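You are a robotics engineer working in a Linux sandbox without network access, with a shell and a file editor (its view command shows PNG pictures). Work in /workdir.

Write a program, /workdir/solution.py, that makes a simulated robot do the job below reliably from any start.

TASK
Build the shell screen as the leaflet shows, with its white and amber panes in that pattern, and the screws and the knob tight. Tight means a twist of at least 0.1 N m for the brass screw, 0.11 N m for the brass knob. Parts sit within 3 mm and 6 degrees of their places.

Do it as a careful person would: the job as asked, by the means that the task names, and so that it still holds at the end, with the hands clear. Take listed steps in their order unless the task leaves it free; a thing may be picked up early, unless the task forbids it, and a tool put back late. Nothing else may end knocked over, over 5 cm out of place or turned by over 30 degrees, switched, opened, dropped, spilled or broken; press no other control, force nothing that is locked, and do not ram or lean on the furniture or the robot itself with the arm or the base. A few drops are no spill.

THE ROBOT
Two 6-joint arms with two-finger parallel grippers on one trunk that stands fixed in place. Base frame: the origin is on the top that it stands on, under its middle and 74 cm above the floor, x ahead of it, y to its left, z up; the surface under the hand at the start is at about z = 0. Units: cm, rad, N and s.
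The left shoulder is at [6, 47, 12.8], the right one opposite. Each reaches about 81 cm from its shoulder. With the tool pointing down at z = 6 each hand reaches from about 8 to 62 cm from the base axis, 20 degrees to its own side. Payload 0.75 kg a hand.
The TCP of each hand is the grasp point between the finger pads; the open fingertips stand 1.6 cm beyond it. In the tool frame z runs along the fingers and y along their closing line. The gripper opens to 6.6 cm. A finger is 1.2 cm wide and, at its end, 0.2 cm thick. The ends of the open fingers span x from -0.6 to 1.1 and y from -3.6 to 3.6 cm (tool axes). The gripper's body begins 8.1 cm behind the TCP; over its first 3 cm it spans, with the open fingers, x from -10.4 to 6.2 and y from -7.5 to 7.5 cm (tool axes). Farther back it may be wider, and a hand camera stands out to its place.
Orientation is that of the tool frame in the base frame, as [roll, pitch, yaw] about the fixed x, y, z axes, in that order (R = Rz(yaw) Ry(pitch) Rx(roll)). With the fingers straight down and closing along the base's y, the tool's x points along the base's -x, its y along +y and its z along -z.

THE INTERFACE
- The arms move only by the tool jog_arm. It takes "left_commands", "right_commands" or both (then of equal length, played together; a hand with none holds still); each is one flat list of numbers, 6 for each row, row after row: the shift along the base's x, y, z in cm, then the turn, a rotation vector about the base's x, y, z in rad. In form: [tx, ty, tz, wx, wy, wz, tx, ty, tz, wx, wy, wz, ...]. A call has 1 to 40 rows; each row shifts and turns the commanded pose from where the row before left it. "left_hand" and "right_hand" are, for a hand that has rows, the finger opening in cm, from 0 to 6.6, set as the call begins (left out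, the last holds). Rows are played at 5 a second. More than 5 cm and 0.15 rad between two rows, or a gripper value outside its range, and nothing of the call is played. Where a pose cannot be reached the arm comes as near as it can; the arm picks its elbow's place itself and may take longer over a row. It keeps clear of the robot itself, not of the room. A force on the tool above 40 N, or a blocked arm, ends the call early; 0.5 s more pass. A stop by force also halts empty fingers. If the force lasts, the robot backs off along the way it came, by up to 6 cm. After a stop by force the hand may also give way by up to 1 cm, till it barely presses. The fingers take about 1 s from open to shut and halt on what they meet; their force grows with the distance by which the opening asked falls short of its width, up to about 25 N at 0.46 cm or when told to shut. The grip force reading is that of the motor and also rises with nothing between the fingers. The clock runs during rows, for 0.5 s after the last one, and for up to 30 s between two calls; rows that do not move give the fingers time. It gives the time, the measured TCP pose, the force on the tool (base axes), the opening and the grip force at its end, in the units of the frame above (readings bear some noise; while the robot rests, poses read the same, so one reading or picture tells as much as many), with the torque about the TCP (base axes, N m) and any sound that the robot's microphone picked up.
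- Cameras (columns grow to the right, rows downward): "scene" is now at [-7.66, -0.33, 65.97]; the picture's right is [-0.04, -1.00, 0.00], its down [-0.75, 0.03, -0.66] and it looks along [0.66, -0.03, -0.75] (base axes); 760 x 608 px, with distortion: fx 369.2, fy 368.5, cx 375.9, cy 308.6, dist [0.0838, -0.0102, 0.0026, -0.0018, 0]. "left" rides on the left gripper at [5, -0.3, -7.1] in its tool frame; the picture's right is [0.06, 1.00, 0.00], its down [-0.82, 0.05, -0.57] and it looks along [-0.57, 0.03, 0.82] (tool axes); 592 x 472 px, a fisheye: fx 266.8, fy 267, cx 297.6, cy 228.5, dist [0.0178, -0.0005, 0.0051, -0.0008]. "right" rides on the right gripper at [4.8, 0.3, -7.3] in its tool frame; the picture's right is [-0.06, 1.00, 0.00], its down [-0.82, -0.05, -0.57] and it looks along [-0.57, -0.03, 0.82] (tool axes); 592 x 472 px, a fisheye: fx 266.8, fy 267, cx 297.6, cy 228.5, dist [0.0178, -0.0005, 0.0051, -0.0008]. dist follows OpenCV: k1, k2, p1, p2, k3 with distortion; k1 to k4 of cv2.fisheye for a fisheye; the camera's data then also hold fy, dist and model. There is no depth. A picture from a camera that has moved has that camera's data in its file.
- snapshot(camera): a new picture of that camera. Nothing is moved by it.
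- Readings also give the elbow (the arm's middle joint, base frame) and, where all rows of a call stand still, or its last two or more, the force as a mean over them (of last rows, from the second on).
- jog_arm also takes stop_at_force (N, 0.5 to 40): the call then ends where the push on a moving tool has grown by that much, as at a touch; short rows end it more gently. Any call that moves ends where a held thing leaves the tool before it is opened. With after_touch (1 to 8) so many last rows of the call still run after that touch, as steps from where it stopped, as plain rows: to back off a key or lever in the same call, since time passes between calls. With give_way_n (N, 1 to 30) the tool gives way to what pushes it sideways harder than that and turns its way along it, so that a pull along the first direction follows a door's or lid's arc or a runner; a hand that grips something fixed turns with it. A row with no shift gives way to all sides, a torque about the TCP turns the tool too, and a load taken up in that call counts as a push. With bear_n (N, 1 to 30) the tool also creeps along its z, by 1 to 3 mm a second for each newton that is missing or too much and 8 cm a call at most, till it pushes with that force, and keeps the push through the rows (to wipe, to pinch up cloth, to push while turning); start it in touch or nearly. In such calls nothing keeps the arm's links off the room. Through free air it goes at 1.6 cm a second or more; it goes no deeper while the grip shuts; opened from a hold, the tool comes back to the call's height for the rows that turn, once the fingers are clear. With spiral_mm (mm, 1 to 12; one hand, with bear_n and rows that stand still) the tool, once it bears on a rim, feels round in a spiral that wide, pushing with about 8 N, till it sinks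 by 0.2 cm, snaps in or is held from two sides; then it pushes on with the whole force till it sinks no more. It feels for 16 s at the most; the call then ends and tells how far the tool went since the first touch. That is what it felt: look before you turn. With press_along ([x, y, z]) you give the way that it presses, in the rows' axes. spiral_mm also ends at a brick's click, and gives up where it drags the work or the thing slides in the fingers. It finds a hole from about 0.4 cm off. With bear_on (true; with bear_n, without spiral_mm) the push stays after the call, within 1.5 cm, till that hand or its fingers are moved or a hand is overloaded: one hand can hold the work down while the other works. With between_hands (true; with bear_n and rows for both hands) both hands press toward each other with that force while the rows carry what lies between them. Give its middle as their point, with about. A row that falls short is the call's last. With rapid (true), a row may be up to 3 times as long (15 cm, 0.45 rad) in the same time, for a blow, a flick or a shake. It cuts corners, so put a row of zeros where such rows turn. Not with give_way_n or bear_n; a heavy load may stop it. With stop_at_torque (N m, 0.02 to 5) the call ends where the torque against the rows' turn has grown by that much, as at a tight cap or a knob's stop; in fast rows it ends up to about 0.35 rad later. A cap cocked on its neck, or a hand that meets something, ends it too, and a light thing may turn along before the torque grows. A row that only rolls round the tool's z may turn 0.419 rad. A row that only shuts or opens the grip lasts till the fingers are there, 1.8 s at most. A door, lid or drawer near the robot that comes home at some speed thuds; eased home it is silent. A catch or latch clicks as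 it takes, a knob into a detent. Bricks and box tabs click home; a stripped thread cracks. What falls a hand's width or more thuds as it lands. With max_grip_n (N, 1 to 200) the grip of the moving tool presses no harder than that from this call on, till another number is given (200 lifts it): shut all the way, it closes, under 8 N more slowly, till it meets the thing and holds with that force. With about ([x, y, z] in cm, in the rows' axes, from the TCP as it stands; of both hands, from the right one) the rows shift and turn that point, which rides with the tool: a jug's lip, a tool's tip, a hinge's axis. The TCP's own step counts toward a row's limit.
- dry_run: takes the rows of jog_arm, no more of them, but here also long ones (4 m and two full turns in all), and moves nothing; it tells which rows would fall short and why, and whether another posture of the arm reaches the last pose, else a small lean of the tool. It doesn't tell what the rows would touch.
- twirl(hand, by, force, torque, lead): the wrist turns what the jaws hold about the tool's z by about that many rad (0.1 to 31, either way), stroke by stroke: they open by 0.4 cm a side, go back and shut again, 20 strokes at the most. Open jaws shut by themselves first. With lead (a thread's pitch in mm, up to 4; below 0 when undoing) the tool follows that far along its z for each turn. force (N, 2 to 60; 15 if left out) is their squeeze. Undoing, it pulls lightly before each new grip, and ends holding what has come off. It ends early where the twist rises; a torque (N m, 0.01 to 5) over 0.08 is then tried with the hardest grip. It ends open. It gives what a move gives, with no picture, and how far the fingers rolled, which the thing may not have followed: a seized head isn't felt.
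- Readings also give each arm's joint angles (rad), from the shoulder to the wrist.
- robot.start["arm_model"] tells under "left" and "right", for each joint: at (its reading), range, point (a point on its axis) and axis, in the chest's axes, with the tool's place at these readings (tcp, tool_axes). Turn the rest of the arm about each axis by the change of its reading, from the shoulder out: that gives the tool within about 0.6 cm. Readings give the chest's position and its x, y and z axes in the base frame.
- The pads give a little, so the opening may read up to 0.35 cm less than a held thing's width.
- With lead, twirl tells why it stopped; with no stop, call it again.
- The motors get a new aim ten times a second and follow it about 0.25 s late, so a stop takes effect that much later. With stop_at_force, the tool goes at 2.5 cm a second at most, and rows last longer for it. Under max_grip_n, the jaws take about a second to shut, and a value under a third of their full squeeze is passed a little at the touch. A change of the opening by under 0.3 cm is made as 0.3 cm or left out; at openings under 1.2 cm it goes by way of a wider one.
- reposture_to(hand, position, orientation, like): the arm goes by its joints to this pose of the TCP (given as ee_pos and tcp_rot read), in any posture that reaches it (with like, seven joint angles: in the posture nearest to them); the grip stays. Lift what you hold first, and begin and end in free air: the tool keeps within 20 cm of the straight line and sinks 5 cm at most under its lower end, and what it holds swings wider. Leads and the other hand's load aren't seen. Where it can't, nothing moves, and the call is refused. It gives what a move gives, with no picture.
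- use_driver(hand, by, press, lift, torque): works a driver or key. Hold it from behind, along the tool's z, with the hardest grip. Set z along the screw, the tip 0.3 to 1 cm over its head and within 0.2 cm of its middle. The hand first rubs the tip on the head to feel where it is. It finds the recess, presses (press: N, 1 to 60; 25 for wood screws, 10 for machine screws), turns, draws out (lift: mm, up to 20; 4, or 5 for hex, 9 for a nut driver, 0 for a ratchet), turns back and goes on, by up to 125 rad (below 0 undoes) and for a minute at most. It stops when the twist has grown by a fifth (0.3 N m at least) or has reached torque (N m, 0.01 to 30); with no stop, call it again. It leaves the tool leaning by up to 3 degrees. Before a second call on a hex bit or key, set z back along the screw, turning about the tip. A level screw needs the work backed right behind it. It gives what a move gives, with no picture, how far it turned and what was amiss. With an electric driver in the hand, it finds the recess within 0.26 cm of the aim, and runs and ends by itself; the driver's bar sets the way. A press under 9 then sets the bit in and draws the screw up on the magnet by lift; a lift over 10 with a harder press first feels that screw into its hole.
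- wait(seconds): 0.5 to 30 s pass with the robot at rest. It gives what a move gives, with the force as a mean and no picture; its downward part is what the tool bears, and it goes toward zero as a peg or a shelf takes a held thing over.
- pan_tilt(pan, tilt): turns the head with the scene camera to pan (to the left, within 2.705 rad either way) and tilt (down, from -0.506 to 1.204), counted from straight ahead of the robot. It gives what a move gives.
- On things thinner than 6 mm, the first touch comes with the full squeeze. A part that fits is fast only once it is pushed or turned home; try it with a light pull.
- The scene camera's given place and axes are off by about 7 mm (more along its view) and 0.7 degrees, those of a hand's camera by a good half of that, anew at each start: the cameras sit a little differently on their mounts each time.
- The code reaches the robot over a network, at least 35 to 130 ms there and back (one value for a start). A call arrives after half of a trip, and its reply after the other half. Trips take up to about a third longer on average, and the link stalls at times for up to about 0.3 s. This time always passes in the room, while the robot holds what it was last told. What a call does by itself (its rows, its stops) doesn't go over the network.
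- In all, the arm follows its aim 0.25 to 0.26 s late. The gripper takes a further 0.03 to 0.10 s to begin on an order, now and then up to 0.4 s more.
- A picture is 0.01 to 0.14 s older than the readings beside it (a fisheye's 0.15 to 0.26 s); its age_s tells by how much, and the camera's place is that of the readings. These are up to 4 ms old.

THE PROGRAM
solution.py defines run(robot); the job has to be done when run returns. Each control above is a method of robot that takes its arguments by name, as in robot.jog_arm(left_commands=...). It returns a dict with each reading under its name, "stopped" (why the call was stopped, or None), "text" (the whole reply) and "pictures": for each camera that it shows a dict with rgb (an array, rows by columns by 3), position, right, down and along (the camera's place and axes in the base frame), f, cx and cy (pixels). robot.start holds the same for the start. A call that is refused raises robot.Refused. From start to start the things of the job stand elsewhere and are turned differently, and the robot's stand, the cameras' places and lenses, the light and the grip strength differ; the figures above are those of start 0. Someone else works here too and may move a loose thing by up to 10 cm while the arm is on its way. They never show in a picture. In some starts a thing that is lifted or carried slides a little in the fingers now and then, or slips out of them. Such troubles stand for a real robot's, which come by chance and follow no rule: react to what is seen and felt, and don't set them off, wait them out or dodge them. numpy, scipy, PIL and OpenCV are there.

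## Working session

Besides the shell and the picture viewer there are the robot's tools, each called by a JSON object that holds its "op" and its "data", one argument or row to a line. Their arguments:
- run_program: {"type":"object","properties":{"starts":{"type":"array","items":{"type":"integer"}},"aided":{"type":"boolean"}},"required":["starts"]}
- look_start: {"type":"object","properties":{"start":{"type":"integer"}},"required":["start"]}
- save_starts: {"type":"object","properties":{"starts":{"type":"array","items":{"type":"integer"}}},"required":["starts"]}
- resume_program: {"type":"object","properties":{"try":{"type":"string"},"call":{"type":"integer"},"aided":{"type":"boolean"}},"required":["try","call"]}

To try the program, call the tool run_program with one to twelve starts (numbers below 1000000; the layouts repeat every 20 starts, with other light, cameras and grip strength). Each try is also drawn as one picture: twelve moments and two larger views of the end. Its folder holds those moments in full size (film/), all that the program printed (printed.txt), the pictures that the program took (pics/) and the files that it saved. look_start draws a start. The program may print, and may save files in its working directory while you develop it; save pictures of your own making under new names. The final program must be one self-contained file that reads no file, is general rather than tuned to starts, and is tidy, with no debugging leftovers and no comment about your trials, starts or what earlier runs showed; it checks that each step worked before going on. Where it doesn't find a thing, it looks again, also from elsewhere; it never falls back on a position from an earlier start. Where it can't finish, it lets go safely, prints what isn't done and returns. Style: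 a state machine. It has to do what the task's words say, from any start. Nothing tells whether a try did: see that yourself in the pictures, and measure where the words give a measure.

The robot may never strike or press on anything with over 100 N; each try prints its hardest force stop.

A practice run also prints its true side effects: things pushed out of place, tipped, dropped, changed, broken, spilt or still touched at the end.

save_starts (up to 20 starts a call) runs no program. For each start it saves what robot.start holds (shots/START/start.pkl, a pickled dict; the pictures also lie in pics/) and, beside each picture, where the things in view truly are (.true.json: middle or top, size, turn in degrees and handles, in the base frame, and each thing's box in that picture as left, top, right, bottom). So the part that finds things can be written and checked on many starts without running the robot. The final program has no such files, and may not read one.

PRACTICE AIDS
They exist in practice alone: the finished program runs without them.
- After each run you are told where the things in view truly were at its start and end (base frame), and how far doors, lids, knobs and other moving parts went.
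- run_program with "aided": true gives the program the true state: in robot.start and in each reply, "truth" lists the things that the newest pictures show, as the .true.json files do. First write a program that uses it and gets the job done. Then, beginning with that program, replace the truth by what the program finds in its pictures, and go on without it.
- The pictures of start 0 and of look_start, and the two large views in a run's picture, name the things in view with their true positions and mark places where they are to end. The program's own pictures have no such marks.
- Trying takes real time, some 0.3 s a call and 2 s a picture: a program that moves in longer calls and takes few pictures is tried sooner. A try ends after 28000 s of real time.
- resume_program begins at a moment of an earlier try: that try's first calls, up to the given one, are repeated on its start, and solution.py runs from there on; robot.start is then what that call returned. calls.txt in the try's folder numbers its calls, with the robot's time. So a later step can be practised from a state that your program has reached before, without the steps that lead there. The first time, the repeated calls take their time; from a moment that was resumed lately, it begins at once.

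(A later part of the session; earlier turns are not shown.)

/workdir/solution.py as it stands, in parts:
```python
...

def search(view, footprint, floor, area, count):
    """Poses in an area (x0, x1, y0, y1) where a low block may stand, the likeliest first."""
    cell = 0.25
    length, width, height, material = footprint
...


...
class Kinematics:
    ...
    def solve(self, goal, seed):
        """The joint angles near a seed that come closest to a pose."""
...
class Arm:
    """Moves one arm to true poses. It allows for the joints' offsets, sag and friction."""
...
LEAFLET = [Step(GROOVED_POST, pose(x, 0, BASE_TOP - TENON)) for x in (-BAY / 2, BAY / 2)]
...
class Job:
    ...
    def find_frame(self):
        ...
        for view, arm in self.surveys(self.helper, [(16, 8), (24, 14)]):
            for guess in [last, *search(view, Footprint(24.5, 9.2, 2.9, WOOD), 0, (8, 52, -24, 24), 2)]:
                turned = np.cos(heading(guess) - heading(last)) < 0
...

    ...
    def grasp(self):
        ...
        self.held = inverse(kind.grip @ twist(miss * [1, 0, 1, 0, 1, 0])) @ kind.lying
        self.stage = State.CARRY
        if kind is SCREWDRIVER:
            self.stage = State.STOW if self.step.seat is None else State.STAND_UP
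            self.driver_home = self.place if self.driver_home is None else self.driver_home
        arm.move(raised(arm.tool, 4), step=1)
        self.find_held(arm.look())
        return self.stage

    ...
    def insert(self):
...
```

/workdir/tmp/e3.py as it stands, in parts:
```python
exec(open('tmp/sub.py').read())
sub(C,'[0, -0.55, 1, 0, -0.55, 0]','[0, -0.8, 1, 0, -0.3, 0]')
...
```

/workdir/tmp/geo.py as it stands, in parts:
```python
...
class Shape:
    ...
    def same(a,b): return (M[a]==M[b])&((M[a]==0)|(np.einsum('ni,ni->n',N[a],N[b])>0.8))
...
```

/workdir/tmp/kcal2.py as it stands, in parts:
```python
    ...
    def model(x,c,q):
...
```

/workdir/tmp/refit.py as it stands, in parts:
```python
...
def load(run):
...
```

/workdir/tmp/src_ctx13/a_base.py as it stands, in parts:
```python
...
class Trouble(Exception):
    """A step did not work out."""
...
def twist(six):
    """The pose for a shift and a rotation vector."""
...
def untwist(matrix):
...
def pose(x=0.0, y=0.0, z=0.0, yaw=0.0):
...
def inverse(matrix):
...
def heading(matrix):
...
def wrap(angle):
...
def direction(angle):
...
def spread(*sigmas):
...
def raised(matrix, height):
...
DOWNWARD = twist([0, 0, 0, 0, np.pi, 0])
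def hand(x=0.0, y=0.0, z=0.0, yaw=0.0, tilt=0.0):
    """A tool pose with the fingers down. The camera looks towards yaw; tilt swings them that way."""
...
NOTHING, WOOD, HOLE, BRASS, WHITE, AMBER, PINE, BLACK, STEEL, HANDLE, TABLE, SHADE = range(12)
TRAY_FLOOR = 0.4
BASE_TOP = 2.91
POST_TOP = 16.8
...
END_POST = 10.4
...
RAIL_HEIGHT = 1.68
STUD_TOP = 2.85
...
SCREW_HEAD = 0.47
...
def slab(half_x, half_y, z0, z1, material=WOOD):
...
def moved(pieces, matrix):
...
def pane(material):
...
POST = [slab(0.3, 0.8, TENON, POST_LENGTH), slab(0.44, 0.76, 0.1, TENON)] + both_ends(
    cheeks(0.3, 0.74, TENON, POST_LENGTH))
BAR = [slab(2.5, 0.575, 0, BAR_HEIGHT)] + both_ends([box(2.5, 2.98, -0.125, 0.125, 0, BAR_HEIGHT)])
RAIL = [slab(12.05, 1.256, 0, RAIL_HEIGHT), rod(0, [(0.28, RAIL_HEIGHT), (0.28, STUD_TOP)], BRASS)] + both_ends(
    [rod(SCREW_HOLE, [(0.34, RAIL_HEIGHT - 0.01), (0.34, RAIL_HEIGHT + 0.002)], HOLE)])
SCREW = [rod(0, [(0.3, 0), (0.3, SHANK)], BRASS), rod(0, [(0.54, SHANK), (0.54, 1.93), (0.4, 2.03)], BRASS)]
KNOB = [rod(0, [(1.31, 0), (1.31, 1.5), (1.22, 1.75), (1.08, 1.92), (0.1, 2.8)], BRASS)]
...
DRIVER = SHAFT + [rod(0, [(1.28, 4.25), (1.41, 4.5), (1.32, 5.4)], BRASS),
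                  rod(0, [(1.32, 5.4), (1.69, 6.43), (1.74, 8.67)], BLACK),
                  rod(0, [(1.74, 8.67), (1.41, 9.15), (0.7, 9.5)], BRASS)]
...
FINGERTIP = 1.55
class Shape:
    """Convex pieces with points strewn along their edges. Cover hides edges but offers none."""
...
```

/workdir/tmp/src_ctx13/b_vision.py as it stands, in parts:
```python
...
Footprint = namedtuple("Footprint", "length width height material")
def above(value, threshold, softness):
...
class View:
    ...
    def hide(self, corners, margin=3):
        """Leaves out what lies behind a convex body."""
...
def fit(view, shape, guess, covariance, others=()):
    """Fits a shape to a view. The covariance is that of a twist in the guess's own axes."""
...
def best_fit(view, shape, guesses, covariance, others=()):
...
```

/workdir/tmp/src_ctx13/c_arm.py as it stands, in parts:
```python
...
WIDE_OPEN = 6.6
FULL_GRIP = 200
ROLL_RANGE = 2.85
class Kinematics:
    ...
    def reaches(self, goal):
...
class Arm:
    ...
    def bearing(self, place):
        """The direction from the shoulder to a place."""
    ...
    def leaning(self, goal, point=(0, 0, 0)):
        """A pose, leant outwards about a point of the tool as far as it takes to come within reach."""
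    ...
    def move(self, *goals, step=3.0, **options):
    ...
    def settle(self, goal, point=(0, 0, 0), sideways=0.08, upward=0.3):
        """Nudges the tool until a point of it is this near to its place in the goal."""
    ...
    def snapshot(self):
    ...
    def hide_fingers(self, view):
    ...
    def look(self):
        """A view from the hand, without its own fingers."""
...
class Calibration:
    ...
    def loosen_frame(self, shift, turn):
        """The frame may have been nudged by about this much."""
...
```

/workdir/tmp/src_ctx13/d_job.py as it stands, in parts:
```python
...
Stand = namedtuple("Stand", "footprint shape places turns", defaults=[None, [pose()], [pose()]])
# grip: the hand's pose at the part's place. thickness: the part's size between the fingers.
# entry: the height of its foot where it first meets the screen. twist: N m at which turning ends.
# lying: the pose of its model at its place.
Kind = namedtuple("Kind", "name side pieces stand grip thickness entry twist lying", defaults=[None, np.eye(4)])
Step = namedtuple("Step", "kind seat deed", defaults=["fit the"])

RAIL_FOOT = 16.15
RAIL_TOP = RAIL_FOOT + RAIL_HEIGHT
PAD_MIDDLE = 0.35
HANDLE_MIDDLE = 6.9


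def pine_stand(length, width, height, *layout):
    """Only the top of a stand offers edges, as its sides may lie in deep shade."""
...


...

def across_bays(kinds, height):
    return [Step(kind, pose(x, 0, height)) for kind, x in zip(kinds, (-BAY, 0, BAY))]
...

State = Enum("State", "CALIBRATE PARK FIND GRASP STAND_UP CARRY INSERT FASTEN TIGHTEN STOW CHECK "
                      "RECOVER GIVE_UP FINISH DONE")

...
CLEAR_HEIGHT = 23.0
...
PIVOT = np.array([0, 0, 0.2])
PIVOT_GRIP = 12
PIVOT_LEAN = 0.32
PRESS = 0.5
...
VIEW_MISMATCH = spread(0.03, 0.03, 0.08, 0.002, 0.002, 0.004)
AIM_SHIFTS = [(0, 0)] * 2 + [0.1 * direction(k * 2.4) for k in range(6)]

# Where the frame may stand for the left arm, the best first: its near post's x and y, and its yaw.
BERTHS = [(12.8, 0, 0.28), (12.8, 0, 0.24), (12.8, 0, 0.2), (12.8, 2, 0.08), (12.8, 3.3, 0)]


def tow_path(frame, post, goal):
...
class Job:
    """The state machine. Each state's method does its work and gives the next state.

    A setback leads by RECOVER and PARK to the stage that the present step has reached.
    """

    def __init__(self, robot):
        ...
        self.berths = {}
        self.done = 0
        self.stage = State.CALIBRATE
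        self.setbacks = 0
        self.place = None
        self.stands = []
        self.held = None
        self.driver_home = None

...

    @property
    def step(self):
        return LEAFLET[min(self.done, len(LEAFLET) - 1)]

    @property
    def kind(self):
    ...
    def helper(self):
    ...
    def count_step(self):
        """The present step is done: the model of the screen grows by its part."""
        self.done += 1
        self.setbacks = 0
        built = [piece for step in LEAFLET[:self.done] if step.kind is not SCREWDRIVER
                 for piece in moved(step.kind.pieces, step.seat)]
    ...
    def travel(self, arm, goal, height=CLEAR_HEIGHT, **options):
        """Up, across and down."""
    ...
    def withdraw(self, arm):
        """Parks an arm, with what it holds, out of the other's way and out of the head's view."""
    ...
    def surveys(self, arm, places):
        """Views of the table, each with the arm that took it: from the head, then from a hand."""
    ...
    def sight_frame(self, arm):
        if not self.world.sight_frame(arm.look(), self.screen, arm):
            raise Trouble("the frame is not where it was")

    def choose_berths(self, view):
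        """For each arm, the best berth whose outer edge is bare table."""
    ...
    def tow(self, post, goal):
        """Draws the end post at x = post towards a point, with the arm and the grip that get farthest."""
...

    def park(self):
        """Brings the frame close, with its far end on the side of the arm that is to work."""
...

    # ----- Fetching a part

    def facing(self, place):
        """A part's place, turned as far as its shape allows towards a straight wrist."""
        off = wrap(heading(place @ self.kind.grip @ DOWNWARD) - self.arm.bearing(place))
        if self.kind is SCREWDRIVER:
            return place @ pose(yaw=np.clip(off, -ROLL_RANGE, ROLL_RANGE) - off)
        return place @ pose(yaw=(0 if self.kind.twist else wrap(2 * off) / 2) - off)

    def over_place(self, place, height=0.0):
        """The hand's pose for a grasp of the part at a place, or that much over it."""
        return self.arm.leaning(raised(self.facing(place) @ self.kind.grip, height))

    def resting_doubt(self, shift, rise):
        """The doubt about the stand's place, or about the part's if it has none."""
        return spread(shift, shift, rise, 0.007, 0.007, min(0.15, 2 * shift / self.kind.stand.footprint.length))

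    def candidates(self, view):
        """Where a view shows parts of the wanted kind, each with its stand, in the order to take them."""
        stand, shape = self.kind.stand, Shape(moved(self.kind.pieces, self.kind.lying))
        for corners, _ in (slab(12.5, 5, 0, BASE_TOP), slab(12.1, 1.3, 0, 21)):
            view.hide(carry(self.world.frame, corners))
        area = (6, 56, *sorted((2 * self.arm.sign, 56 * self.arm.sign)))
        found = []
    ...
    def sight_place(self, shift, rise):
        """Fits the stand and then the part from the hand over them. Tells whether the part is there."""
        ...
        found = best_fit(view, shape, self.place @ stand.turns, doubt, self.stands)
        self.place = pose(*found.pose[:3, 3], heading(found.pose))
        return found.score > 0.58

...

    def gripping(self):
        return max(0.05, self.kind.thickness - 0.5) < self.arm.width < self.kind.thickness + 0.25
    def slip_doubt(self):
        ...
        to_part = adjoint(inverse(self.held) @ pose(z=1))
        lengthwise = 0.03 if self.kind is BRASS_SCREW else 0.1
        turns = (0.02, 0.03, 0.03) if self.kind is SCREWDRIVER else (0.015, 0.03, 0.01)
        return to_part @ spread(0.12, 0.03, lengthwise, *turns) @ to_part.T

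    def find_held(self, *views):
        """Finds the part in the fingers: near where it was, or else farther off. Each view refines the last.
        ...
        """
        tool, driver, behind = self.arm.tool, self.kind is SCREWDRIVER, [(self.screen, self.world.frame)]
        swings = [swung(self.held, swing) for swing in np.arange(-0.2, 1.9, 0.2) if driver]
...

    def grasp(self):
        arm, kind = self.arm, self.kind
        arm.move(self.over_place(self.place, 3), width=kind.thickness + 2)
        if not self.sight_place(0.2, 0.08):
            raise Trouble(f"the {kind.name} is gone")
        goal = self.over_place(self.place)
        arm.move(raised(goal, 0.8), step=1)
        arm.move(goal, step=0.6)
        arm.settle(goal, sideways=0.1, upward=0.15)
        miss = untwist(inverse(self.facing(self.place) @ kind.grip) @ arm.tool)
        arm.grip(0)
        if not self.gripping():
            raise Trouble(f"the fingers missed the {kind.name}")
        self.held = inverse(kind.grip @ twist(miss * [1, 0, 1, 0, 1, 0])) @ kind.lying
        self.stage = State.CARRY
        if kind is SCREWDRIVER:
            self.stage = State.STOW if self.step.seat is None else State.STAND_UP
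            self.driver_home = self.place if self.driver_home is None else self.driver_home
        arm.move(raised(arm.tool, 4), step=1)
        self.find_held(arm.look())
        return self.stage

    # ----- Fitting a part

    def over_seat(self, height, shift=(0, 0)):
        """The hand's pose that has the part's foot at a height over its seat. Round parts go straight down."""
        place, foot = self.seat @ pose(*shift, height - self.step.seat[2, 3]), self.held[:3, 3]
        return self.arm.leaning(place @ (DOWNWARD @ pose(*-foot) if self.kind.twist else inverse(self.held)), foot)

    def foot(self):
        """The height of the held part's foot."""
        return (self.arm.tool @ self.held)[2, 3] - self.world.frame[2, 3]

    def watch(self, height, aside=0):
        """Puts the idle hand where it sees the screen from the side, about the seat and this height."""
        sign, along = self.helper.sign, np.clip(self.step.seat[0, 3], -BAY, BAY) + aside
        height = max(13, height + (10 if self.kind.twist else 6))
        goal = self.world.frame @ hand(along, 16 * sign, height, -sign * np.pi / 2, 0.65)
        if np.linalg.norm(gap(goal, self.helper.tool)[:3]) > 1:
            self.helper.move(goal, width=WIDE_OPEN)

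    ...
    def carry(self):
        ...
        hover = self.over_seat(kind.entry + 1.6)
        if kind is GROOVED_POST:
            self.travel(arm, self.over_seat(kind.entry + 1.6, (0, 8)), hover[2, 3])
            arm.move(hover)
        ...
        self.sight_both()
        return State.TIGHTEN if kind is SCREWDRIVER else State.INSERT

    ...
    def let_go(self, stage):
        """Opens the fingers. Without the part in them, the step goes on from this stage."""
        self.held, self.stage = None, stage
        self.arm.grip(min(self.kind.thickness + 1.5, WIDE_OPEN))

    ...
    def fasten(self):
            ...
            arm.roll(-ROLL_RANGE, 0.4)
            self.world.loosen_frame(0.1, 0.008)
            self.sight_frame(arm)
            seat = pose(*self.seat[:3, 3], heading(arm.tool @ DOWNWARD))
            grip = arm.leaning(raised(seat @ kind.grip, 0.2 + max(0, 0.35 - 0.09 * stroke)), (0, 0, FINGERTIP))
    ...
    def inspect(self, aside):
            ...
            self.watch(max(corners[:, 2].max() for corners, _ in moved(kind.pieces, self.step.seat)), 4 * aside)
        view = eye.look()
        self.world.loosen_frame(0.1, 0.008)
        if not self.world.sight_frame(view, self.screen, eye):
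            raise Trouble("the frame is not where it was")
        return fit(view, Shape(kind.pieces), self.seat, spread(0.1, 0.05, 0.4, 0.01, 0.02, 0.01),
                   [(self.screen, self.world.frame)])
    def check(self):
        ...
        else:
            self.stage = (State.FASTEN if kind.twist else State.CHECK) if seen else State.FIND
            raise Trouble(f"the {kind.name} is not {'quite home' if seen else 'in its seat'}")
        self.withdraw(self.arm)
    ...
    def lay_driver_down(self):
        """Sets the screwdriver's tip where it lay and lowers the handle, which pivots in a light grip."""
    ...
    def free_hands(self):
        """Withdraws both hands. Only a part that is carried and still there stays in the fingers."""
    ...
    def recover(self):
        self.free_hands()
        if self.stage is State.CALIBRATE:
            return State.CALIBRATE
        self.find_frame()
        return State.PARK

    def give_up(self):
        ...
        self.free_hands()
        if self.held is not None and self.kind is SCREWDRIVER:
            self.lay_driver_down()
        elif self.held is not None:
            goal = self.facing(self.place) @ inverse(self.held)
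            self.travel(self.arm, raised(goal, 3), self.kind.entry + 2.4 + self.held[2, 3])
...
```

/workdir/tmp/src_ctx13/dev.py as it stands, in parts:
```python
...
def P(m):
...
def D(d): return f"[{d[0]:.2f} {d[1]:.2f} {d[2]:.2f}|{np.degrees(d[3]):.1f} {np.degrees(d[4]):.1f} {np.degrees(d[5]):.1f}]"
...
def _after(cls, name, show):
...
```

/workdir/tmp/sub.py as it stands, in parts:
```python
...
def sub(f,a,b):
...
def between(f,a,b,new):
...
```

View /workdir/tmp/a.png

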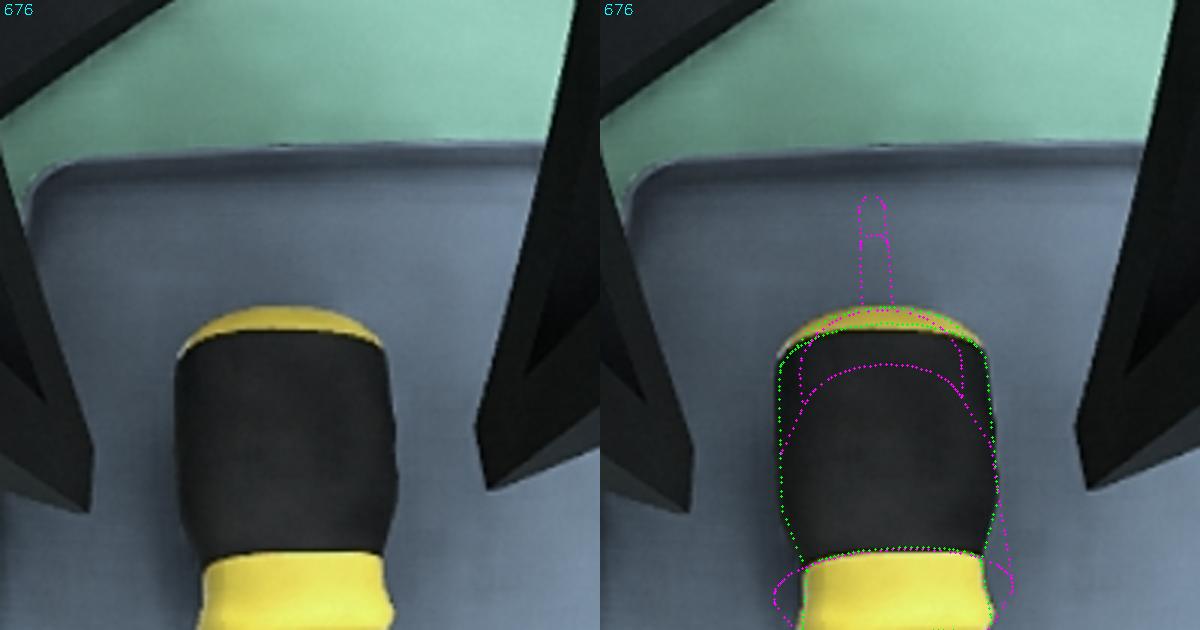

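```bash
cd /workdir
cat tmp/sub.py; cat > tmp/e1.py <<'E'
exec(open('tmp/sub.py').read())
between(J, "# grip: the hand's pose at the part's place.", "RAIL_FOOT = 16.15", '''# grip: the hand's pose at the part's place. thickness: the part's size between the fingers.
# symmetry: how many turns about the vertical leave it the same. entry: the height of its foot where it
# first meets the screen. twist: N m at which turning ends. lying: the pose of its model at its place.
Kind = namedtuple("Kind", "name side pieces stand grip thickness symmetry entry twist lying toppled",
                  defaults=[None, np.eye(4), False])
Step = namedtuple("Step", "kind seat deed", defaults=["fit the"])

''')
sub(J, "HANDLE_MIDDLE = 6.9\n", "HANDLE_MIDDLE = 6.9\nROUND = 360\nFINGER_END = pose(PAD_MIDDLE, 0, FINGERTIP)\n")
between(J, "def pine_stand(", "def across_bays(", '''def turns(count):
    return [pose(yaw=2 * np.pi * k / count) for k in range(count)]


def pine_stand(length, width, height, *layout):
    """Only the top of a stand offers edges, as its sides may lie in deep shade."""
    top = slab(length / 2, width / 2, height - 0.01, height, PINE)
    sides = slab(length / 2, width / 2, 0, height - 0.01, SHADE)
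    return Stand(Footprint(length, width, height, PINE), Shape([top], [sides]), *layout)


ON_RACK = pine_stand(23.2, 7.85, 1.53, [pose(x, 0, 0, np.pi / 2) for x in range(-10, 11, 4)])
ON_HOLDER = pine_stand(3.62, 4.02, 1.93, [pose(z=0.08)], turns(16)[:8])
ON_BLOCK = pine_stand(6.62, 2.84, 0.88, [pose(-1.745), pose(1.745)])

GROOVED_POST = Kind("post", "left", POST, ON_HOLDER, hand(PAD_MIDDLE, 0, 14.7), 1.6, 2, BASE_TOP)
WHITE_PANE = Kind("white pane", "left", pane(WHITE), ON_RACK, hand(PAD_MIDDLE, 0, 6.4), 0.25, 2, POST_TOP)
AMBER_PANE = WHITE_PANE._replace(name="amber pane", pieces=pane(AMBER))
CROSS_BAR = Kind("cross bar", "right", BAR, Stand(Footprint(5.4, 1.4, 1.55, WOOD)),
                 hand(PAD_MIDDLE, 0, 2.1), 1.15, 2, POST_TOP)
TOP_RAIL = Kind("top rail", "right", RAIL, Stand(Footprint(24.1, 2.5, 1.7, WOOD)),
                hand(PAD_MIDDLE, 0, 2.05), 2.5, 2, POST_TOP)
BRASS_SCREW = Kind("screw", "right", SCREW, ON_BLOCK, hand(0.1, 0, 3.0), 1.08, ROUND, RAIL_TOP, 0.05)
BRASS_KNOB = Kind("knob", "right", KNOB, Stand(Footprint(2.4, 2.4, 2.0, BRASS)),
                  hand(0.1, 0, 2.1), 2.56, ROUND, RAIL_FOOT + STUD_TOP, 0.14)
SCREWDRIVER = Kind("screwdriver", "right", DRIVER, Stand(Footprint(5.4, 3.2, 3.0, HANDLE), turns=turns(2)),
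                   hand(0.1, 0, 1.88, np.pi), 3.3, 1, RAIL_TOP + SCREW_HEAD, 0.16,
                   twist([HANDLE_MIDDLE, 0, 1.0, 0, 0.09 - np.pi / 2, 0]))

HOVER = 0.35
TOP_TO_X = twist([0, 0, 0, 0, np.pi / 2, 0])
TOP_TO_Y = twist([0, 0, 0, -np.pi / 2, 0, 0])
QUARTER_TURN = pose(yaw=np.pi / 2)


def toppled(kind, size, lying, thickness, symmetry, looks=1, x=0.0, **hand_turn):
    """A part on its side. The fingers end just over the floor at x; looks counts the ways it may point."""
    stand = Stand(Footprint(*size, kind.pieces[0][1]), turns=turns(looks))
    grip = hand(x, 0, HOVER, **hand_turn) @ inverse(FINGER_END)
    return kind._replace(stand=stand, grip=grip, thickness=thickness, symmetry=symmetry, lying=lying, toppled=True)


# The ways in which each part may lie after a fall.
LIES = {lies[0].name: lies for lies in [
    [toppled(GROOVED_POST, (15.7, 1.5, 1.5), pose(-7.85, 0, height) @ TOP_TO_X @ turn, thickness, 1, 2)
     for height, turn, thickness in ((0.8, QUARTER_TURN, 1.48), (0.74, pose(), 1.6))],
    *([toppled(kind, (6, 6, 0.25), pose(-3, 0, 0.125) @ TOP_TO_X @ QUARTER_TURN, 6, 4)]
      for kind in (WHITE_PANE, AMBER_PANE)),
    [CROSS_BAR, toppled(CROSS_BAR, (5.4, 1.55, 1.15), pose(0, -0.775, 0.575) @ TOP_TO_Y, 5.96, 2, yaw=np.pi / 2)],
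    [TOP_RAIL, toppled(TOP_RAIL, (24.1, 1.7, 2.5), pose(0, -0.84, 1.256) @ TOP_TO_Y, RAIL_HEIGHT, 1, 2, x=-6)],
    [toppled(BRASS_SCREW, (2, 0.9, 0.9), twist([-1, 0, 0.3, 0, -0.15, 0]) @ TOP_TO_X @ QUARTER_TURN, 0.6, 1, 2,
             x=-0.6, tilt=0.3)],
    [BRASS_KNOB, toppled(BRASS_KNOB, (2.6, 2.6, 2.6), pose(-1.2, 0, 1.31) @ TOP_TO_X @ QUARTER_TURN, 2.56, 1, 8,
                         x=-0.5)],
    [SCREWDRIVER]]}
# Only the right hand reaches the screwdriver's place, so the left one takes it by the shaft and hands it over.
DRIVER_BY_SHAFT = SCREWDRIVER._replace(grip=hand(4.1, 0, 1 + FINGERTIP, np.pi), thickness=0.56, toppled=True)


''')
sub(J, '''State = Enum("State", "CALIBRATE PARK FIND GRASP STAND_UP CARRY INSERT FASTEN TIGHTEN STOW CHECK "
                      "RECOVER GIVE_UP FINISH DONE")''', '''State = Enum("State", "CALIBRATE PARK FIND SEARCH GRASP HAND_OVER STAND_UP CARRY INSERT FASTEN TIGHTEN STOW "
                      "CHECK RECOVER GIVE_UP FINISH DONE")''')
sub(J, "PIVOT_GRIP = 12\n", "LIGHT_GRIP = 12\n")
s=open(J).read().replace("PIVOT_GRIP","LIGHT_GRIP"); open(J,'w').write(s)
sub(J, "AIM_SHIFTS = [(0, 0)] * 2 + [0.1 * direction(k * 2.4) for k in range(6)]\n", '''AIM_SHIFTS = [(0, 0)] * 2 + [0.1 * direction(k * 2.4) for k in range(6)]
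MEETING = (20, 0, 28)

# Leans of the hand about its fingertips, sideways and forwards, the slightest first.
LEANS = sorted(itertools.product((0, -0.15, 0.15, -0.3, 0.3), (0, -0.15, 0.15, 0.3, 0.45, 0.6)), key=np.linalg.norm)
''')
sub(J, '''        self.done = 0
        self.stage = State.CALIBRATE
        self.setbacks = 0
        self.place = None
''', '''        self.done = 0
        self.kind = self.step.kind
        self.stage = State.CALIBRATE
        self.setbacks = 0
        self.place = None
        self.lean = np.eye(4)
''')
sub(J, '''    A setback leads by RECOVER and PARK to the stage that the present step has reached.
''', '''    A setback leads by RECOVER and PARK to the stage that the present step has reached.
    The attribute kind is the step's part as it was found: how it lies and which arm has it.
''')
sub(J, '''    @property
    def kind(self):
        return self.step.kind

''', '')
sub(J, '''        self.done += 1
        self.setbacks = 0
''', '''        self.done += 1
        self.kind, self.setbacks = self.step.kind, 0
''')
sub(J, '''        if not self.world.sight_frame(arm.look(), self.screen, arm):
            raise Trouble("the frame is not where it was")

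    def choose''', '''        """Fits the frame in a new view from a hand: near where it was, or else farther off."""
        view = arm.look()
        if not self.world.sight_frame(view, self.screen, arm):
            self.world.loosen_frame(0.4, 0.04)
            if not self.world.sight_frame(view, self.screen, arm):
                raise Trouble("the frame is not where it was")
        return view

    def choose''')
between(J, "    def park(self):", "    # ----- Fetching a part", '''    def berth(self, side):
        """Brings the frame close, with its far end on a side."""
        for tolerance in np.linspace(0.8, 2, 7) + (self.kind.twist is not None):
            ends = [carry(frame, [(-END_POST, 0, 0), (END_POST, 0, 0)])[:, :2]
                    for frame in (self.world.frame, self.berths[side])]
            (near, far), (near_goal, far_goal) = ends
            far_goal = near + 2 * END_POST * (far_goal - near) / np.linalg.norm(far_goal - near)
            if np.linalg.norm(near - near_goal) > tolerance + 0.2:
                self.tow(-END_POST, near_goal)
            elif np.linalg.norm(far - far_goal) > tolerance:
                self.tow(END_POST, far_goal)
            else:
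                return
        raise Trouble("the frame would not go where the arms reach it")

    def park(self):
        self.berth(self.helper.side if self.kind.toppled else self.arm.side)
        return self.stage

''')
between(J, "    def facing(self, place):", "    def resting_doubt(", '''    def facing(self, place):
        """A part's place, turned as far as its shape allows towards a straight wrist."""
        off = wrap(heading(place @ self.kind.grip @ DOWNWARD) - self.arm.bearing(place))
        least = wrap(self.kind.symmetry * off) / self.kind.symmetry
        return place @ pose(yaw=np.clip(least, -ROLL_RANGE, ROLL_RANGE) - off)

    def over_place(self, height=0.0):
        """The hand's pose for the grasp of the part, or that much over it."""
        return self.arm.leaning(raised(self.facing(self.place) @ self.kind.grip @ self.lean, height))

    def opening(self, room):
        """The opening of the fingers that leaves this much room about the part."""
        return min(self.kind.thickness + room, WIDE_OPEN)

''')
sub(J, '''        for corners, _ in (slab(12.5, 5, 0, BASE_TOP), slab(12.1, 1.3, 0, 21)):
            view.hide(carry(self.world.frame, corners))
        area = (6, 56,''', '''        self.hide_frame(view)
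        area = (6, 56,''')
sub(J, '''    def candidates(self, view):''', '''    def hide_frame(self, view):
        for corners, _ in (slab(12.5, 5, 0, BASE_TOP), slab(12.1, 1.3, 0, 21)):
            view.hide(carry(self.world.frame, corners))

    def candidates(self, view):''')
between(J, "        self.place = pose(*found.pose[:3, 3], heading(found.pose))\n        return found.score > 0.58", "    def gripping(self):", '''        self.place = found.pose if self.kind.toppled else pose(*found.pose[:3, 3], heading(found.pose))
        return found.score > self.least_score()

    def least_score(self):
        """How well a resting part has to fit its model. The screwdriver's handle is not quite round."""
        return 0.45 if self.step.kind is SCREWDRIVER else 0.58

    def find(self):
        """Looks for the part among its fellows. One without a stand may have fallen there in any way."""
        if self.setbacks and not self.kind.stand.shape:
            return State.SEARCH
        self.lean = np.eye(4)
        for view, _ in self.surveys(self.arm, [(20, 30), (28, 38), (26, 20)]):
            for self.place, self.stands in self.candidates(view):
                self.travel(self.arm, self.over_place(6), width=self.opening(3))
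                if self.sight_place(0.4, 0.15):
                    return State.GRASP
        return State.SEARCH

    def best_lie(self, view, place, shift, rise):
        """The best fit about a place among the ways in which the part may lie, and that way."""
        fits = []
        for lie in LIES[self.kind.name]:
            length, width = lie.stand.footprint[:2]
            doubt = spread(shift, shift, rise, *np.minimum([0.015 * width, 0.015 * length, 0.8 / length], [0.09, 0.09, 0.3]))
            fits.append((best_fit(view, Shape(moved(lie.pieces, lie.lying)), place @ lie.stand.turns, doubt,
                                  [(self.screen, self.world.frame)]), lie))
        return max(fits, key=lambda each: each[0].score)

    def clear_lean(self):
        """The slightest lean at which the hand reaches the part and stays clear of the screen, if there is one."""
        half = self.opening(2) / 2
        for sideways, forwards in LEANS:
            lift = abs(sideways) * half + abs(forwards) * 0.5
            lean = FINGER_END @ twist([0, 0, -lift, sideways, -forwards, 0]) @ inverse(FINGER_END)
            tool = self.facing(self.place) @ self.kind.grip @ lean
            x, y, z = carry(inverse(tool) @ self.world.frame, self.screen.points).T
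            body = (z < -7.5) & (x > -11) & (x < 6.8) & (np.abs(y) < half + 4.8)
            fingers = (np.abs(x) < 1.7 - 0.3 * z) & (np.abs(y) < half + 1.2 - 0.45 * z) & (z < FINGERTIP) & (z > -8)
            if abs(sideways) * half < 0.6 and not (body | fingers).any() and self.arm.chain.reaches(tool):
                return lean
        return None

    def close_in(self, place):
        """Looks at a place from high up and from near, with the hand on that side of the frame.

        Tells whether the part lies there. The frame makes way if it has to.
        """
        side = "left" if (inverse(self.world.frame) @ place)[1, 3] > 0 else "right"
        self.kind = self.kind._replace(side=side)
        self.withdraw(self.helper)
        above_it = pose(*place[:2, 3], 0, self.arm.bearing(place)) @ hand(-3, 0, CLEAR_HEIGHT)
        self.travel(self.arm, self.arm.leaning(above_it), width=WIDE_OPEN)
        self.place = place
        for shift, rise in ((0.8, 0.8), (0.3, 0.4)):
            found, lie = self.best_lie(self.arm.look(), self.place, shift, rise)
            if found.score < self.least_score():
                return False
            if lie is SCREWDRIVER and side == "left":
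                lie = DRIVER_BY_SHAFT
            self.kind = lie._replace(side=side, stand=Stand(lie.stand.footprint))
            self.place, self.stands = found.pose, []
            if lie.toppled or self.clear_lean() is None:
                self.berth(self.helper.side)
            if (lean := self.clear_lean()) is None:
                return False
            self.lean = lean
            self.travel(self.arm, self.over_place(6), width=self.opening(3))
        return True

    def search(self):
        """Looks all over the table for a part that has fallen or been moved."""
        footprint = LIES[self.kind.name][0].stand.footprint
        for arm in self.arms.values():
            for each in self.arms.values():
                self.withdraw(each)
            for view, _ in self.surveys(arm, [(12, 20), (28, 20), (22, 36)]):
                self.hide_frame(view)
                fits = [self.best_lie(view, place, 0.5, 0.3)[0]
                        for place in search(view, footprint, TRAY_FLOOR / 2, (-2, 48, -56, 56), 6)]
                for found in sorted(fits, key=lambda each: -each.score)[:3]:
                    if found.score > 0.4 and self.close_in(found.pose):
                        return State.GRASP
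        raise Trouble(f"no {self.kind.name} is to be found")

''')
sub(J, "lengthwise = 0.03 if self.kind is BRASS_SCREW else 0.1", "lengthwise = 0.03 if self.step.kind is BRASS_SCREW and not self.kind.toppled else 0.1")
sub(J, "turns = (0.02, 0.03, 0.03) if self.kind is SCREWDRIVER else (0.015, 0.03, 0.01)\n        return to_part @ spread(0.12, 0.03, lengthwise, *turns) @ to_part.T",
       "angles = (0.02, 0.03, 0.03) if self.step.kind is SCREWDRIVER else (0.015, 0.03, 0.01)\n        return to_part @ spread(0.12, 0.03, lengthwise, *angles) @ to_part.T")
sub(J, "self.arm.tool, self.kind is SCREWDRIVER, [(self.screen", "self.arm.tool, self.step.kind is SCREWDRIVER, [(self.screen")
between(J, "    def grasp(self):", "    # ----- Fitting a part", '''    def grasp(self):
        """Takes the part from above. For a toppled one the fingertips go down to the floor."""
        arm, kind = self.arm, self.kind
        arm.move(self.over_place(3), width=self.opening(2))
        if not self.sight_place(0.2, 0.08):
            raise Trouble(f"the {kind.name} is gone")
        goal = self.over_place()
        arm.move(raised(goal, 0.8), step=1)
        arm.move(goal, step=0.6)
        arm.settle(goal, sideways=0.1, upward=0.15)
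        if kind.toppled:
            arm.move(raised(goal, -2 * HOVER), step=0.3, touching=True)
        miss = untwist(inverse(self.facing(self.place) @ kind.grip @ FINGER_END) @ arm.tool @ FINGER_END)
        arm.grip(0, LIGHT_GRIP if kind.thickness > 5 else FULL_GRIP)
        if not self.gripping():
            raise Trouble(f"the fingers missed the {kind.name}")
        tool = kind.grip @ FINGER_END @ twist(miss * [1, 0, 1, 0, 1, 0]) @ inverse(FINGER_END)
        self.held = inverse(tool) @ kind.lying
        self.stage = State.HAND_OVER if kind.toppled else State.CARRY
        if self.step.kind is SCREWDRIVER and not kind.toppled:
            self.stage = State.STOW if self.step.seat is None else State.STAND_UP
            self.driver_home = self.place if self.driver_home is None else self.driver_home
        arm.move(raised(arm.tool, 4), step=1)
        self.find_held(arm.look())
        return self.stage if kind is self.step.kind else State.PARK

    def hand_over(self):
        """The other hand takes a toppled part by its top. The two hands meet in a V, high over the frame."""
        giver, taker, kind = self.arm, self.helper, self.step.kind
        grip = hand(0, 0, HANDLE_MIDDLE + 0.3) if kind is SCREWDRIVER else kind.grip
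        giving, taking = inverse(self.held), grip
        up, across = -giving[:3, 2] - taking[:3, 2], taking[:3, 2] - giving[:3, 2]
        turn = Rotation.align_vectors([(0, 0, 1), (0, giver.sign, 0)], [up, across])[0]
        meeting = twist([*MEETING, *turn.as_rotvec()]) @ pose(*-giving[:3, 3])
        grip = max(turns(2) @ grip, key=lambda each: (meeting @ each @ DOWNWARD)[0, 0])
        self.withdraw(taker)
        self.travel(giver, meeting @ giving, MEETING[2])
        self.find_held(giver.look())
        part = giver.tool @ self.held
        taker.move(part @ grip @ pose(z=-8), part @ grip @ pose(z=-3), width=min(kind.thickness + 2, WIDE_OPEN))
        view = taker.look()
        giver.hide_fingers(view)
        found = fit(view, Shape(kind.pieces), part, spread(0.2, 0.2, 0.1, 0.015, 0.015, 0.015))
        part = found.pose if found.score > 0.5 else part
        taker.move(part @ grip @ pose(z=-0.8), step=1)
        taker.move(part @ grip, step=0.6)
        taker.settle(part @ grip, sideways=0.1, upward=0.15)
        miss = untwist(inverse(part @ grip) @ taker.tool)
        taker.grip(0)
        taken = max(0.05, kind.thickness - 0.5) < taker.width < kind.thickness + 0.25
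        leaving = giver if taken else taker
        if taken:
            self.kind, self.stage = kind._replace(side=taker.side), State.STOW if self.step.seat is None else State.CARRY
            self.held = inverse(grip @ twist(miss * [1, 0, 1, 0, 1, 0]))
            self.place, self.lean = pose(14, 22 * taker.sign), np.eye(4)
        leaving.grip(min(leaving.width + 2, WIDE_OPEN))
        leaving.move(leaving.tool @ pose(z=-5), step=1)
        self.withdraw(leaving)
        if not taken:
            raise Trouble(f"the {taker.side} hand missed the {kind.name}")
        taker.move(pose(y=14 * taker.sign) @ taker.tool)
        self.find_held(taker.look())
        return State.PARK

''')
sub(J, '''        if kind is GROOVED_POST:
            self.travel(arm, self.over_seat(kind.entry + 1.6, (0, 8)), hover[2, 3])''', '''        if self.step.kind is GROOVED_POST:
            self.travel(arm, self.over_seat(kind.entry + 1.6, (0, 8 * arm.sign)), hover[2, 3])''')
sub(J, "return State.TIGHTEN if kind is SCREWDRIVER else State.INSERT", "return State.TIGHTEN if self.step.kind is SCREWDRIVER else State.INSERT")
sub(J, "self.arm.grip(min(self.kind.thickness + 1.5, WIDE_OPEN))", "self.arm.grip(self.opening(1.5))")
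sub(J, '''        arm, kind = self.arm, self.kind
        self.withdraw(self.helper)
        if self.held is not None:''', '''        arm, kind = self.arm, self.step.kind
        self.withdraw(self.helper)
        if self.held is not None:''')
sub(J, '''        view = eye.look()
        self.world.loosen_frame(0.1, 0.008)
        if not self.world.sight_frame(view, self.screen, eye):
            raise Trouble("the frame is not where it was")
        return fit(view, Shape(kind.pieces), self.seat,''', '''        self.world.loosen_frame(0.1, 0.008)
        view = self.sight_frame(eye)
        return fit(view, Shape(kind.pieces), self.seat,''')
sub(J, '''            self.stage = (State.FASTEN if kind.twist else State.CHECK) if seen else State.FIND
''', '''            self.stage = (State.FASTEN if kind.twist else State.CHECK) if seen else State.FIND
''')
sub(J, '''        self.free_hands()
        if self.stage is State.CALIBRATE:
            return State.CALIBRATE
''', '''        self.free_hands()
        if self.stage is State.CALIBRATE:
            return State.CALIBRATE
        if self.stage is State.FIND:
            self.kind = self.step.kind
''')
sub(J, '''        if self.held is not None and self.kind is SCREWDRIVER:
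            self.lay_driver_down()
        elif self.held is not None:
            goal = self.facing(self.place) @ inverse(self.held)''', '''        if self.held is not None and self.step.kind is SCREWDRIVER and not self.kind.toppled:
            self.lay_driver_down()
        elif self.held is not None:
            goal = self.facing(self.place) @ self.kind.lying @ inverse(self.held)''')
E
python3 tmp/e1.py; grep -n "kind is \|kind is not" src/d_job.py | grep -v "step.kind"
```

```text
A,B,C,J='src/a_base.py','src/b_vision.py','src/c_arm.py','src/d_job.py'
def sub(f,a,b):
    s=open(f).read(); assert s.count(a)==1,(f,a,s.count(a)); open(f,'w').write(s.replace(a,b))
def between(f,a,b,new):
    s=open(f).read(); i=s.index(a); j=s.index(b,i); open(f,'w').write(s[:i]+new+s[j:])
165:    The attribute kind is the step's part as it was found: how it lies and which arm has it.
402:            found += [(each, stands) for each in fits if each.score > 0.4 or self.kind is BRASS_SCREW]
404:        if self.kind is GROOVED_POST:
565:        grip = hand(0, 0, HANDLE_MIDDLE + 0.3) if kind is SCREWDRIVER else kind.grip
705:            if kind is BRASS_KNOB:
709:            if kind is BRASS_KNOB:
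714:            if kind is BRASS_KNOB:
```

```bash
cd /workdir; cat > tmp/e2.py <<'E'
exec(open('tmp/sub.py').read())
sub(B, "def search(view, footprint, floor, area, count):", "def scan(view, footprint, floor, area, count):")
s=open(J).read().replace("*search(view,","*scan(view,").replace("in search(view,","in scan(view,"); open(J,'w').write(s)
sub(J, "key=lambda each: (meeting @ each @ DOWNWARD)[0, 0])", "key=lambda each: -(meeting @ each)[:2, 0] @ (1, giver.sign))")
sub(J, '''        taker.move(pose(y=14 * taker.sign) @ taker.tool)
''', '''        taker.move(pose(y=14 * taker.sign) @ taker.tool)
        self.withdraw(taker)
''')
sub(J, '''        self.stage = State.HAND_OVER if kind.toppled else State.CARRY
        if self.step.kind is SCREWDRIVER and not kind.toppled:
            self.stage = State.STOW if self.step.seat is None else State.STAND_UP
            self.driver_home = self.place if self.driver_home is None else self.driver_home
''', '''        self.stage = State.CARRY
        if self.step.kind is SCREWDRIVER:
            self.stage = State.STOW if self.step.seat is None else State.STAND_UP
            self.driver_home = self.place if self.driver_home is None else self.driver_home
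        if kind.toppled:
            self.stage = State.HAND_OVER
''')
E
python3 tmp/e2.py; grep -n "search(" src/*.py | head; ./build.py -f; cat > tmp/reach1.py <<'E'
import sys,pickle,numpy as np
sys.path.insert(0,'/workdir')
from solution import *
st=pickle.load(open('/workdir/shots/0/start.pkl','rb'))
class R: start=st
arms={s:Arm(R,s) for s in ('left','right')}
np.set_printoptions(precision=2,suppress=True,linewidth=200)
KINDS={k.kind.name:k.kind for k in LEAFLET}
for name,lies in list(LIES.items())+[('screwdriver',[DRIVER_BY_SHAFT])]:
  for lie in lies:
    if not lie.toppled: continue
    kind=KINDS[name]
    for gs in ('left','right'):
      giver=arms[gs]; taker=arms['right' if gs=='left' else 'left']
      out=[]
      for fw in (-0.15,0,0.3,0.6):
        lean = FINGER_END @ twist([0, 0, 0, 0, -fw, 0]) @ inverse(FINGER_END)
        held=inverse(raised(lie.grip@lean,-0.3))@lie.lying
        grip = hand(0, 0, HANDLE_MIDDLE + 0.3) if kind is SCREWDRIVER else kind.grip
        giving, taking = inverse(held), grip
        up, across = -giving[:3, 2] - taking[:3, 2], taking[:3, 2] - giving[:3, 2]
        turn = Rotation.align_vectors([(0, 0, 1), (0, giver.sign, 0)], [up, across])[0]
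        meeting = twist([*MEETING, *turn.as_rotvec()]) @ pose(*-giving[:3, 3])
        grip = max(turns(2) @ grip, key=lambda each: -(meeting @ each)[:2, 0] @ (1, giver.sign))
        G,T=meeting@giving,meeting@grip
        ang=np.degrees(np.arccos(G[:3,2]@T[:3,2]))
        ok=[giver.chain.reaches(G),taker.chain.reaches(T),taker.chain.reaches(T@pose(z=-8)),giver.chain.reaches(G@pose(z=-5)),taker.chain.reaches(pose(y=14*taker.sign)@T)]
        out.append(f"{ang:.0f} {''.join('+' if o else '-' for o in ok)}")
        if fw==0: j=(wrap(giver.chain.solve(G,giver.chain.rest)),wrap(taker.chain.solve(T,taker.chain.rest)),T[:3,3],(inverse(G)@T)[:3,3])
      print(name,gs,out,*j)
print(arms['left'].chain.limits.T)
E
python3 tmp/reach1.py
```

```text
src/d_job.py:489:    def search(self):
src/t_search.py:21:    for c in search(v,fp,z,area,cnt+2):
src/x1.py:7:        c = search(v, Footprint(24.5, 9.2, 2.9, WOOD), 0, (10, 50, -20, 20), 1)[0]
post left ['81 +++++', '90 +++++', '107 +++++', '124 +++++'] [ 1.17 -0.01  1.6   0.38  0.84 -0.55] [ 1.09 -0.15  1.63  0.4   0.98  0.99] [20.35 -5.16 32.03] [-6.5   0.35  0.8 ]
post right ['81 +++++', '90 +++++', '107 +++++', '124 +++++'] [ 1.17 -0.01  1.6   0.38  0.84 -0.55] [ 1.09 -0.15  1.63  0.4   0.98  0.98] [20.35  5.16 32.03] [-6.5  -0.35  0.8 ]
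post left ['81 +++++', '90 +++++', '107 +++++', '124 +++++'] [ 1.17 -0.01  1.6   0.38  0.84 -0.55] [ 1.11 -0.15  1.62  0.39  0.98 -0.57] [20.   -4.96 32.24] [-6.5   0.    0.51]
post right ['81 +++++', '90 +++++', '107 +++++', '124 +++++'] [ 1.17 -0.01  1.6   0.38  0.84 -0.55] [ 1.11 -0.15  1.62  0.39  0.98 -0.57] [20.    4.96 32.24] [-6.5   0.    0.51]
white pane left ['81 +++++', '90 +++++', '107 +++++', '124 +++++'] [ 1.17 -0.01  1.6   0.38  0.84 -0.55] [ 1.12 -0.1   1.67  0.41  0.88  0.97] [20.35 -3.2  29.11] [-3.05  0.35  1.47]
white pane right ['81 +++++', '90 +++++', '107 +++++', '124 +++++'] [ 1.17 -0.01  1.6   0.38  0.84 -0.55] [ 1.12 -0.1   1.67  0.41  0.88  0.97] [20.35  3.2  29.11] [-3.05 -0.35  1.47]
amber pane left ['81 +++++', '90 +++++', '107 +++++', '124 +++++'] [ 1.17 -0.01  1.6   0.38  0.84 -0.55] [ 1.12 -0.1   1.67  0.41  0.88  0.97] [20.35 -3.2  29.11] [-3.05  0.35  1.47]
amber pane right ['81 +++++', '90 +++++', '107 +++++', '124 +++++'] [ 1.17 -0.01  1.6   0.38  0.84 -0.55] [ 1.12 -0.1   1.67  0.41  0.88  0.97] [20.35  3.2  29.11] [-3.05 -0.35  1.47]
cross bar left ['81 +++++', '90 +++++', '107 +++++', '124 +++++'] [ 1.17 -0.01  1.6   0.38  0.84 -0.55] [ 1.14 -0.04  1.65  0.4   0.84  0.98] [20.35 -1.41 27.96] [-0.98  0.35  1.03]
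cross bar right ['81 +++++', '90 +++++', '107 +++++', '124 +++++'] [ 1.17 -0.01  1.6   0.38  0.84 -0.55] [ 1.14 -0.04  1.65  0.41  0.84  0.98] [20.35  1.41 27.96] [-0.98 -0.35  1.02]
top rail left ['90 +++++', '90 +++++', '90 +++++', '90 +++++'] [ 1.17 -0.01  1.6   0.38  0.84 -2.12] [ 1.3  -0.1   1.69  0.26  0.81  1.19] [14.7  -1.1  28.61] [-5.3   1.21  0.34]
top rail right ['90 +++++', '90 +++++', '90 +++++', '90 +++++'] [ 1.17 -0.01  1.6   0.38  0.84  1.02] [1.01 0.05 1.51 0.49 0.94 0.85] [26.    1.1  28.61] [-6.    1.21  0.34]
screw left ['90 +++++', '99 +++++', '116 +++++', '133 +++++'] [ 1.16 -0.04  1.67  0.47  0.75 -0.63] [ 1.12 -0.12  1.74  0.49  0.77  0.9 ] [20.1  -2.75 28.68] [-2.31  0.1   1.64]
screw right ['90 +++++', '99 +++++', '116 +++++', '133 +++++'] [ 1.16 -0.04  1.67  0.47  0.75 -0.63] [ 1.12 -0.12  1.74  0.49  0.77  0.9 ] [20.1   2.75 28.68] [-2.31 -0.1   1.64]
knob left ['81 +++++', '90 +++++', '107 +++++', '124 +++++'] [ 1.17 -0.01  1.6   0.38  0.84 -0.55] [ 1.15 -0.03  1.62  0.39  0.86  1.01] [20.1  -0.95 28.54] [-1.05  0.1   0.29]
knob right ['81 +++++', '90 +++++', '107 +++++', '124 +++++'] [ 1.17 -0.01  1.6   0.38  0.84 -0.55] [ 1.15 -0.03  1.62  0.39  0.86  1.01] [20.1   0.95 28.54] [-1.05 -0.1   0.29]
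screwdriver left ['76 +++++', '85 +++++', '102 +++++', '119 +++++'] [ 1.18  0.01  1.56  0.34  0.9  -0.51] [ 1.13 -0.09  1.6   0.35  0.98 -0.54] [20.   -3.63 30.5 ] [-4.37  0.    0.6 ]
screwdriver right ['76 +++++', '85 +++++', '102 +++++', '119 +++++'] [ 1.18  0.01  1.56  0.34  0.9  -0.51] [ 1.13 -0.1   1.6   0.35  0.98 -0.54] [20.    3.63 30.5 ] [-4.37  0.    0.6 ]
[[-2.97 -1.74  0.36 -2.97 -1.75 -2.97]
 [ 2.97  1.14  3.03  2.97  2.12  2.97]]
```

```bash
cd /workdir; python3 - <<'E'
import pickle
for n in range(20):
    s=pickle.load(open(f'shots/{n}/start.pkl','rb')); print(n,s['left_ee_pos'],end='; ')
E
cat > src/x9.py <<'E'
# dev: drop parts on purpose. plan: list of (step index, x, y, foot height, sideways roll)
_PLANS = {}
_real_carry = Job.carry
def _plan(job): return _PLANS.get(tuple(job.robot.start['left_ee_pos']), [])
def _drop(job, x, y, height, roll, yaw=0.0):
    arm = job.arm
    foot = job.held[:3, 3]
    goal = pose(x, y, height, yaw) @ twist([0, 0, 0, roll, 0, 0]) @ DOWNWARD @ pose(*-foot)
    job.travel(arm, goal, max(job.kind.entry + 2.4 + foot[2], 21))
    arm.grip(job.opening(2.5))
    arm.move(raised(arm.tool, 3))
    job.robot.snapshot(camera='scene')
    print('   DROPPED', job.kind.name, [(t['centre'], t['yaw'], t['tilt']) for t in _TRUTH.get('t', []) if job.kind.name.split()[-1] in t['name'] and job.kind.name.split()[0] in t['name']])
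    raise Trouble('dev drop')
def _carry(job):
    plan = _plan(job)
    if plan and plan[0][0] == job.done:
        _drop(job, *plan.pop(0)[1:])
    if _FAKE.get(tuple(job.robot.start['left_ee_pos'])):
        arm = job.arm
        goal = pose(4 + 4 * job.done, 38 * arm.sign, 1) @ inverse(job.held)
        job.travel(arm, hand(44, 12 * arm.sign, 4 + job.held[2, 3]), 22)
        job.let_go(State.FIND); job.withdraw(arm)
        job.done += 1; job.kind = job.step.kind; job.setbacks = 0
        return State.PARK if job.done < len(LEAFLET) else State.FINISH
    return _real_carry(job)
Job.carry = _carry
_FAKE = {}
def _show_lie(j, a, kw, r, n):
    return f"{LIES[j.kind.name].index(next(l for l in LIES[j.kind.name] if l is r[1])) if len(LIES[j.kind.name]) < 2 else [l is r[1] for l in LIES[j.kind.name]]} {r[0].score:.2f} {P(r[0].pose)}"
_after(Job, 'best_lie', lambda j, a, kw, r, n: f"{[l is r[1] for l in LIES[j.kind.name]]} {r[0].score:.2f} {P(r[0].pose)}")
_after(Job, 'clear_lean', lambda j, a, kw, r, n: None if r is None else D(untwist(r)))
E
```

```text
0 [33.73, 10.97, 23.17]; 1 [33.5, 11.5, 23.23]; 2 [31.23, 16.78, 23.33]; 3 [33.05, 12.77, 23.2]; 4 [34.16, 9.31, 23.17]; 5 [32.73, 13.63, 23.25]; 6 [34.51, 8.17, 23.07]; 7 [33.66, 11.12, 26.71]; 8 [33.08, 12.77, 23.16]; 9 [34.94, 6.16, 23.07]; 10 [34.25, 9.24, 25.7]; 11 [33.66, 11.12, 23.21]; 12 [28.6, 5.09, 27.88]; 13 [34.92, 6.27, 23.1]; 14 [31.46, 16.29, 23.23]; 15 [33.47, 11.66, 23.17]; 16 [28.14, 7.13, 27.6]; 17 [34.63, 7.62, 23.1]; 18 [34.38, 8.79, 25.62]; 19 [34.16, 9.55, 23.23]; 
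```

```bash
cd /workdir; python3 - <<'E'
exec(open('tmp/sub.py').read())
X='src/x9.py'
sub(X,"""        goal = pose(4 + 4 * job.done, 38 * arm.sign, 1) @ inverse(job.held)
        job.travel(arm, hand(44, 12 * arm.sign, 4 + job.held[2, 3]), 22)
""","""        job.travel(arm, hand(2 + 3 * job.done, 26 * arm.sign, 0.6 + job.held[2, 3]), 22)
""")
sub(X,"def _show_lie(j, a, kw, r, n):\n","")
s=open(X).read(); i=s.index('    return f"{LIES[j.kind.name].index'); j=s.index('\n',i); open(X,'w').write(s[:i]+s[j+1:]+'''_run9 = run
def run(robot):
    global _UNTIL
    key = tuple(robot.start['left_ee_pos'])
    if key in _FAKE: LEAFLET[:] = [LEAFLET[i] for i in _FAKE[key]]
    _UNTIL = _STOP.get(key, _UNTIL)
    _run9(robot)
_STOP = {}
''')
E
cat src/x9.py > tmp/x9a.py; cat >> tmp/x9a.py <<'E'
_PLANS[(33.73, 10.97, 23.17)] = [(0, 14, 18, 4, 0.2, 0.5), (2, 13, 22, 10, 0.15), (3, 18, 13, 10, -0.15, 0.5)]
_STOP[(33.73, 10.97, 23.17)] = 4
_FAKE[(33.05, 12.77, 23.2)] = [5, 12, 17]
_PLANS[(33.05, 12.77, 23.2)] = [(0, 12, -20, 4, 1.1, 0.4), (1, 14, -18, 8, 0.3), (2, 12, -22, 4.5, 1.25, 0.5)]
E
./build.py -x ../tmp/x9a.py
```

```text
(no output)
```

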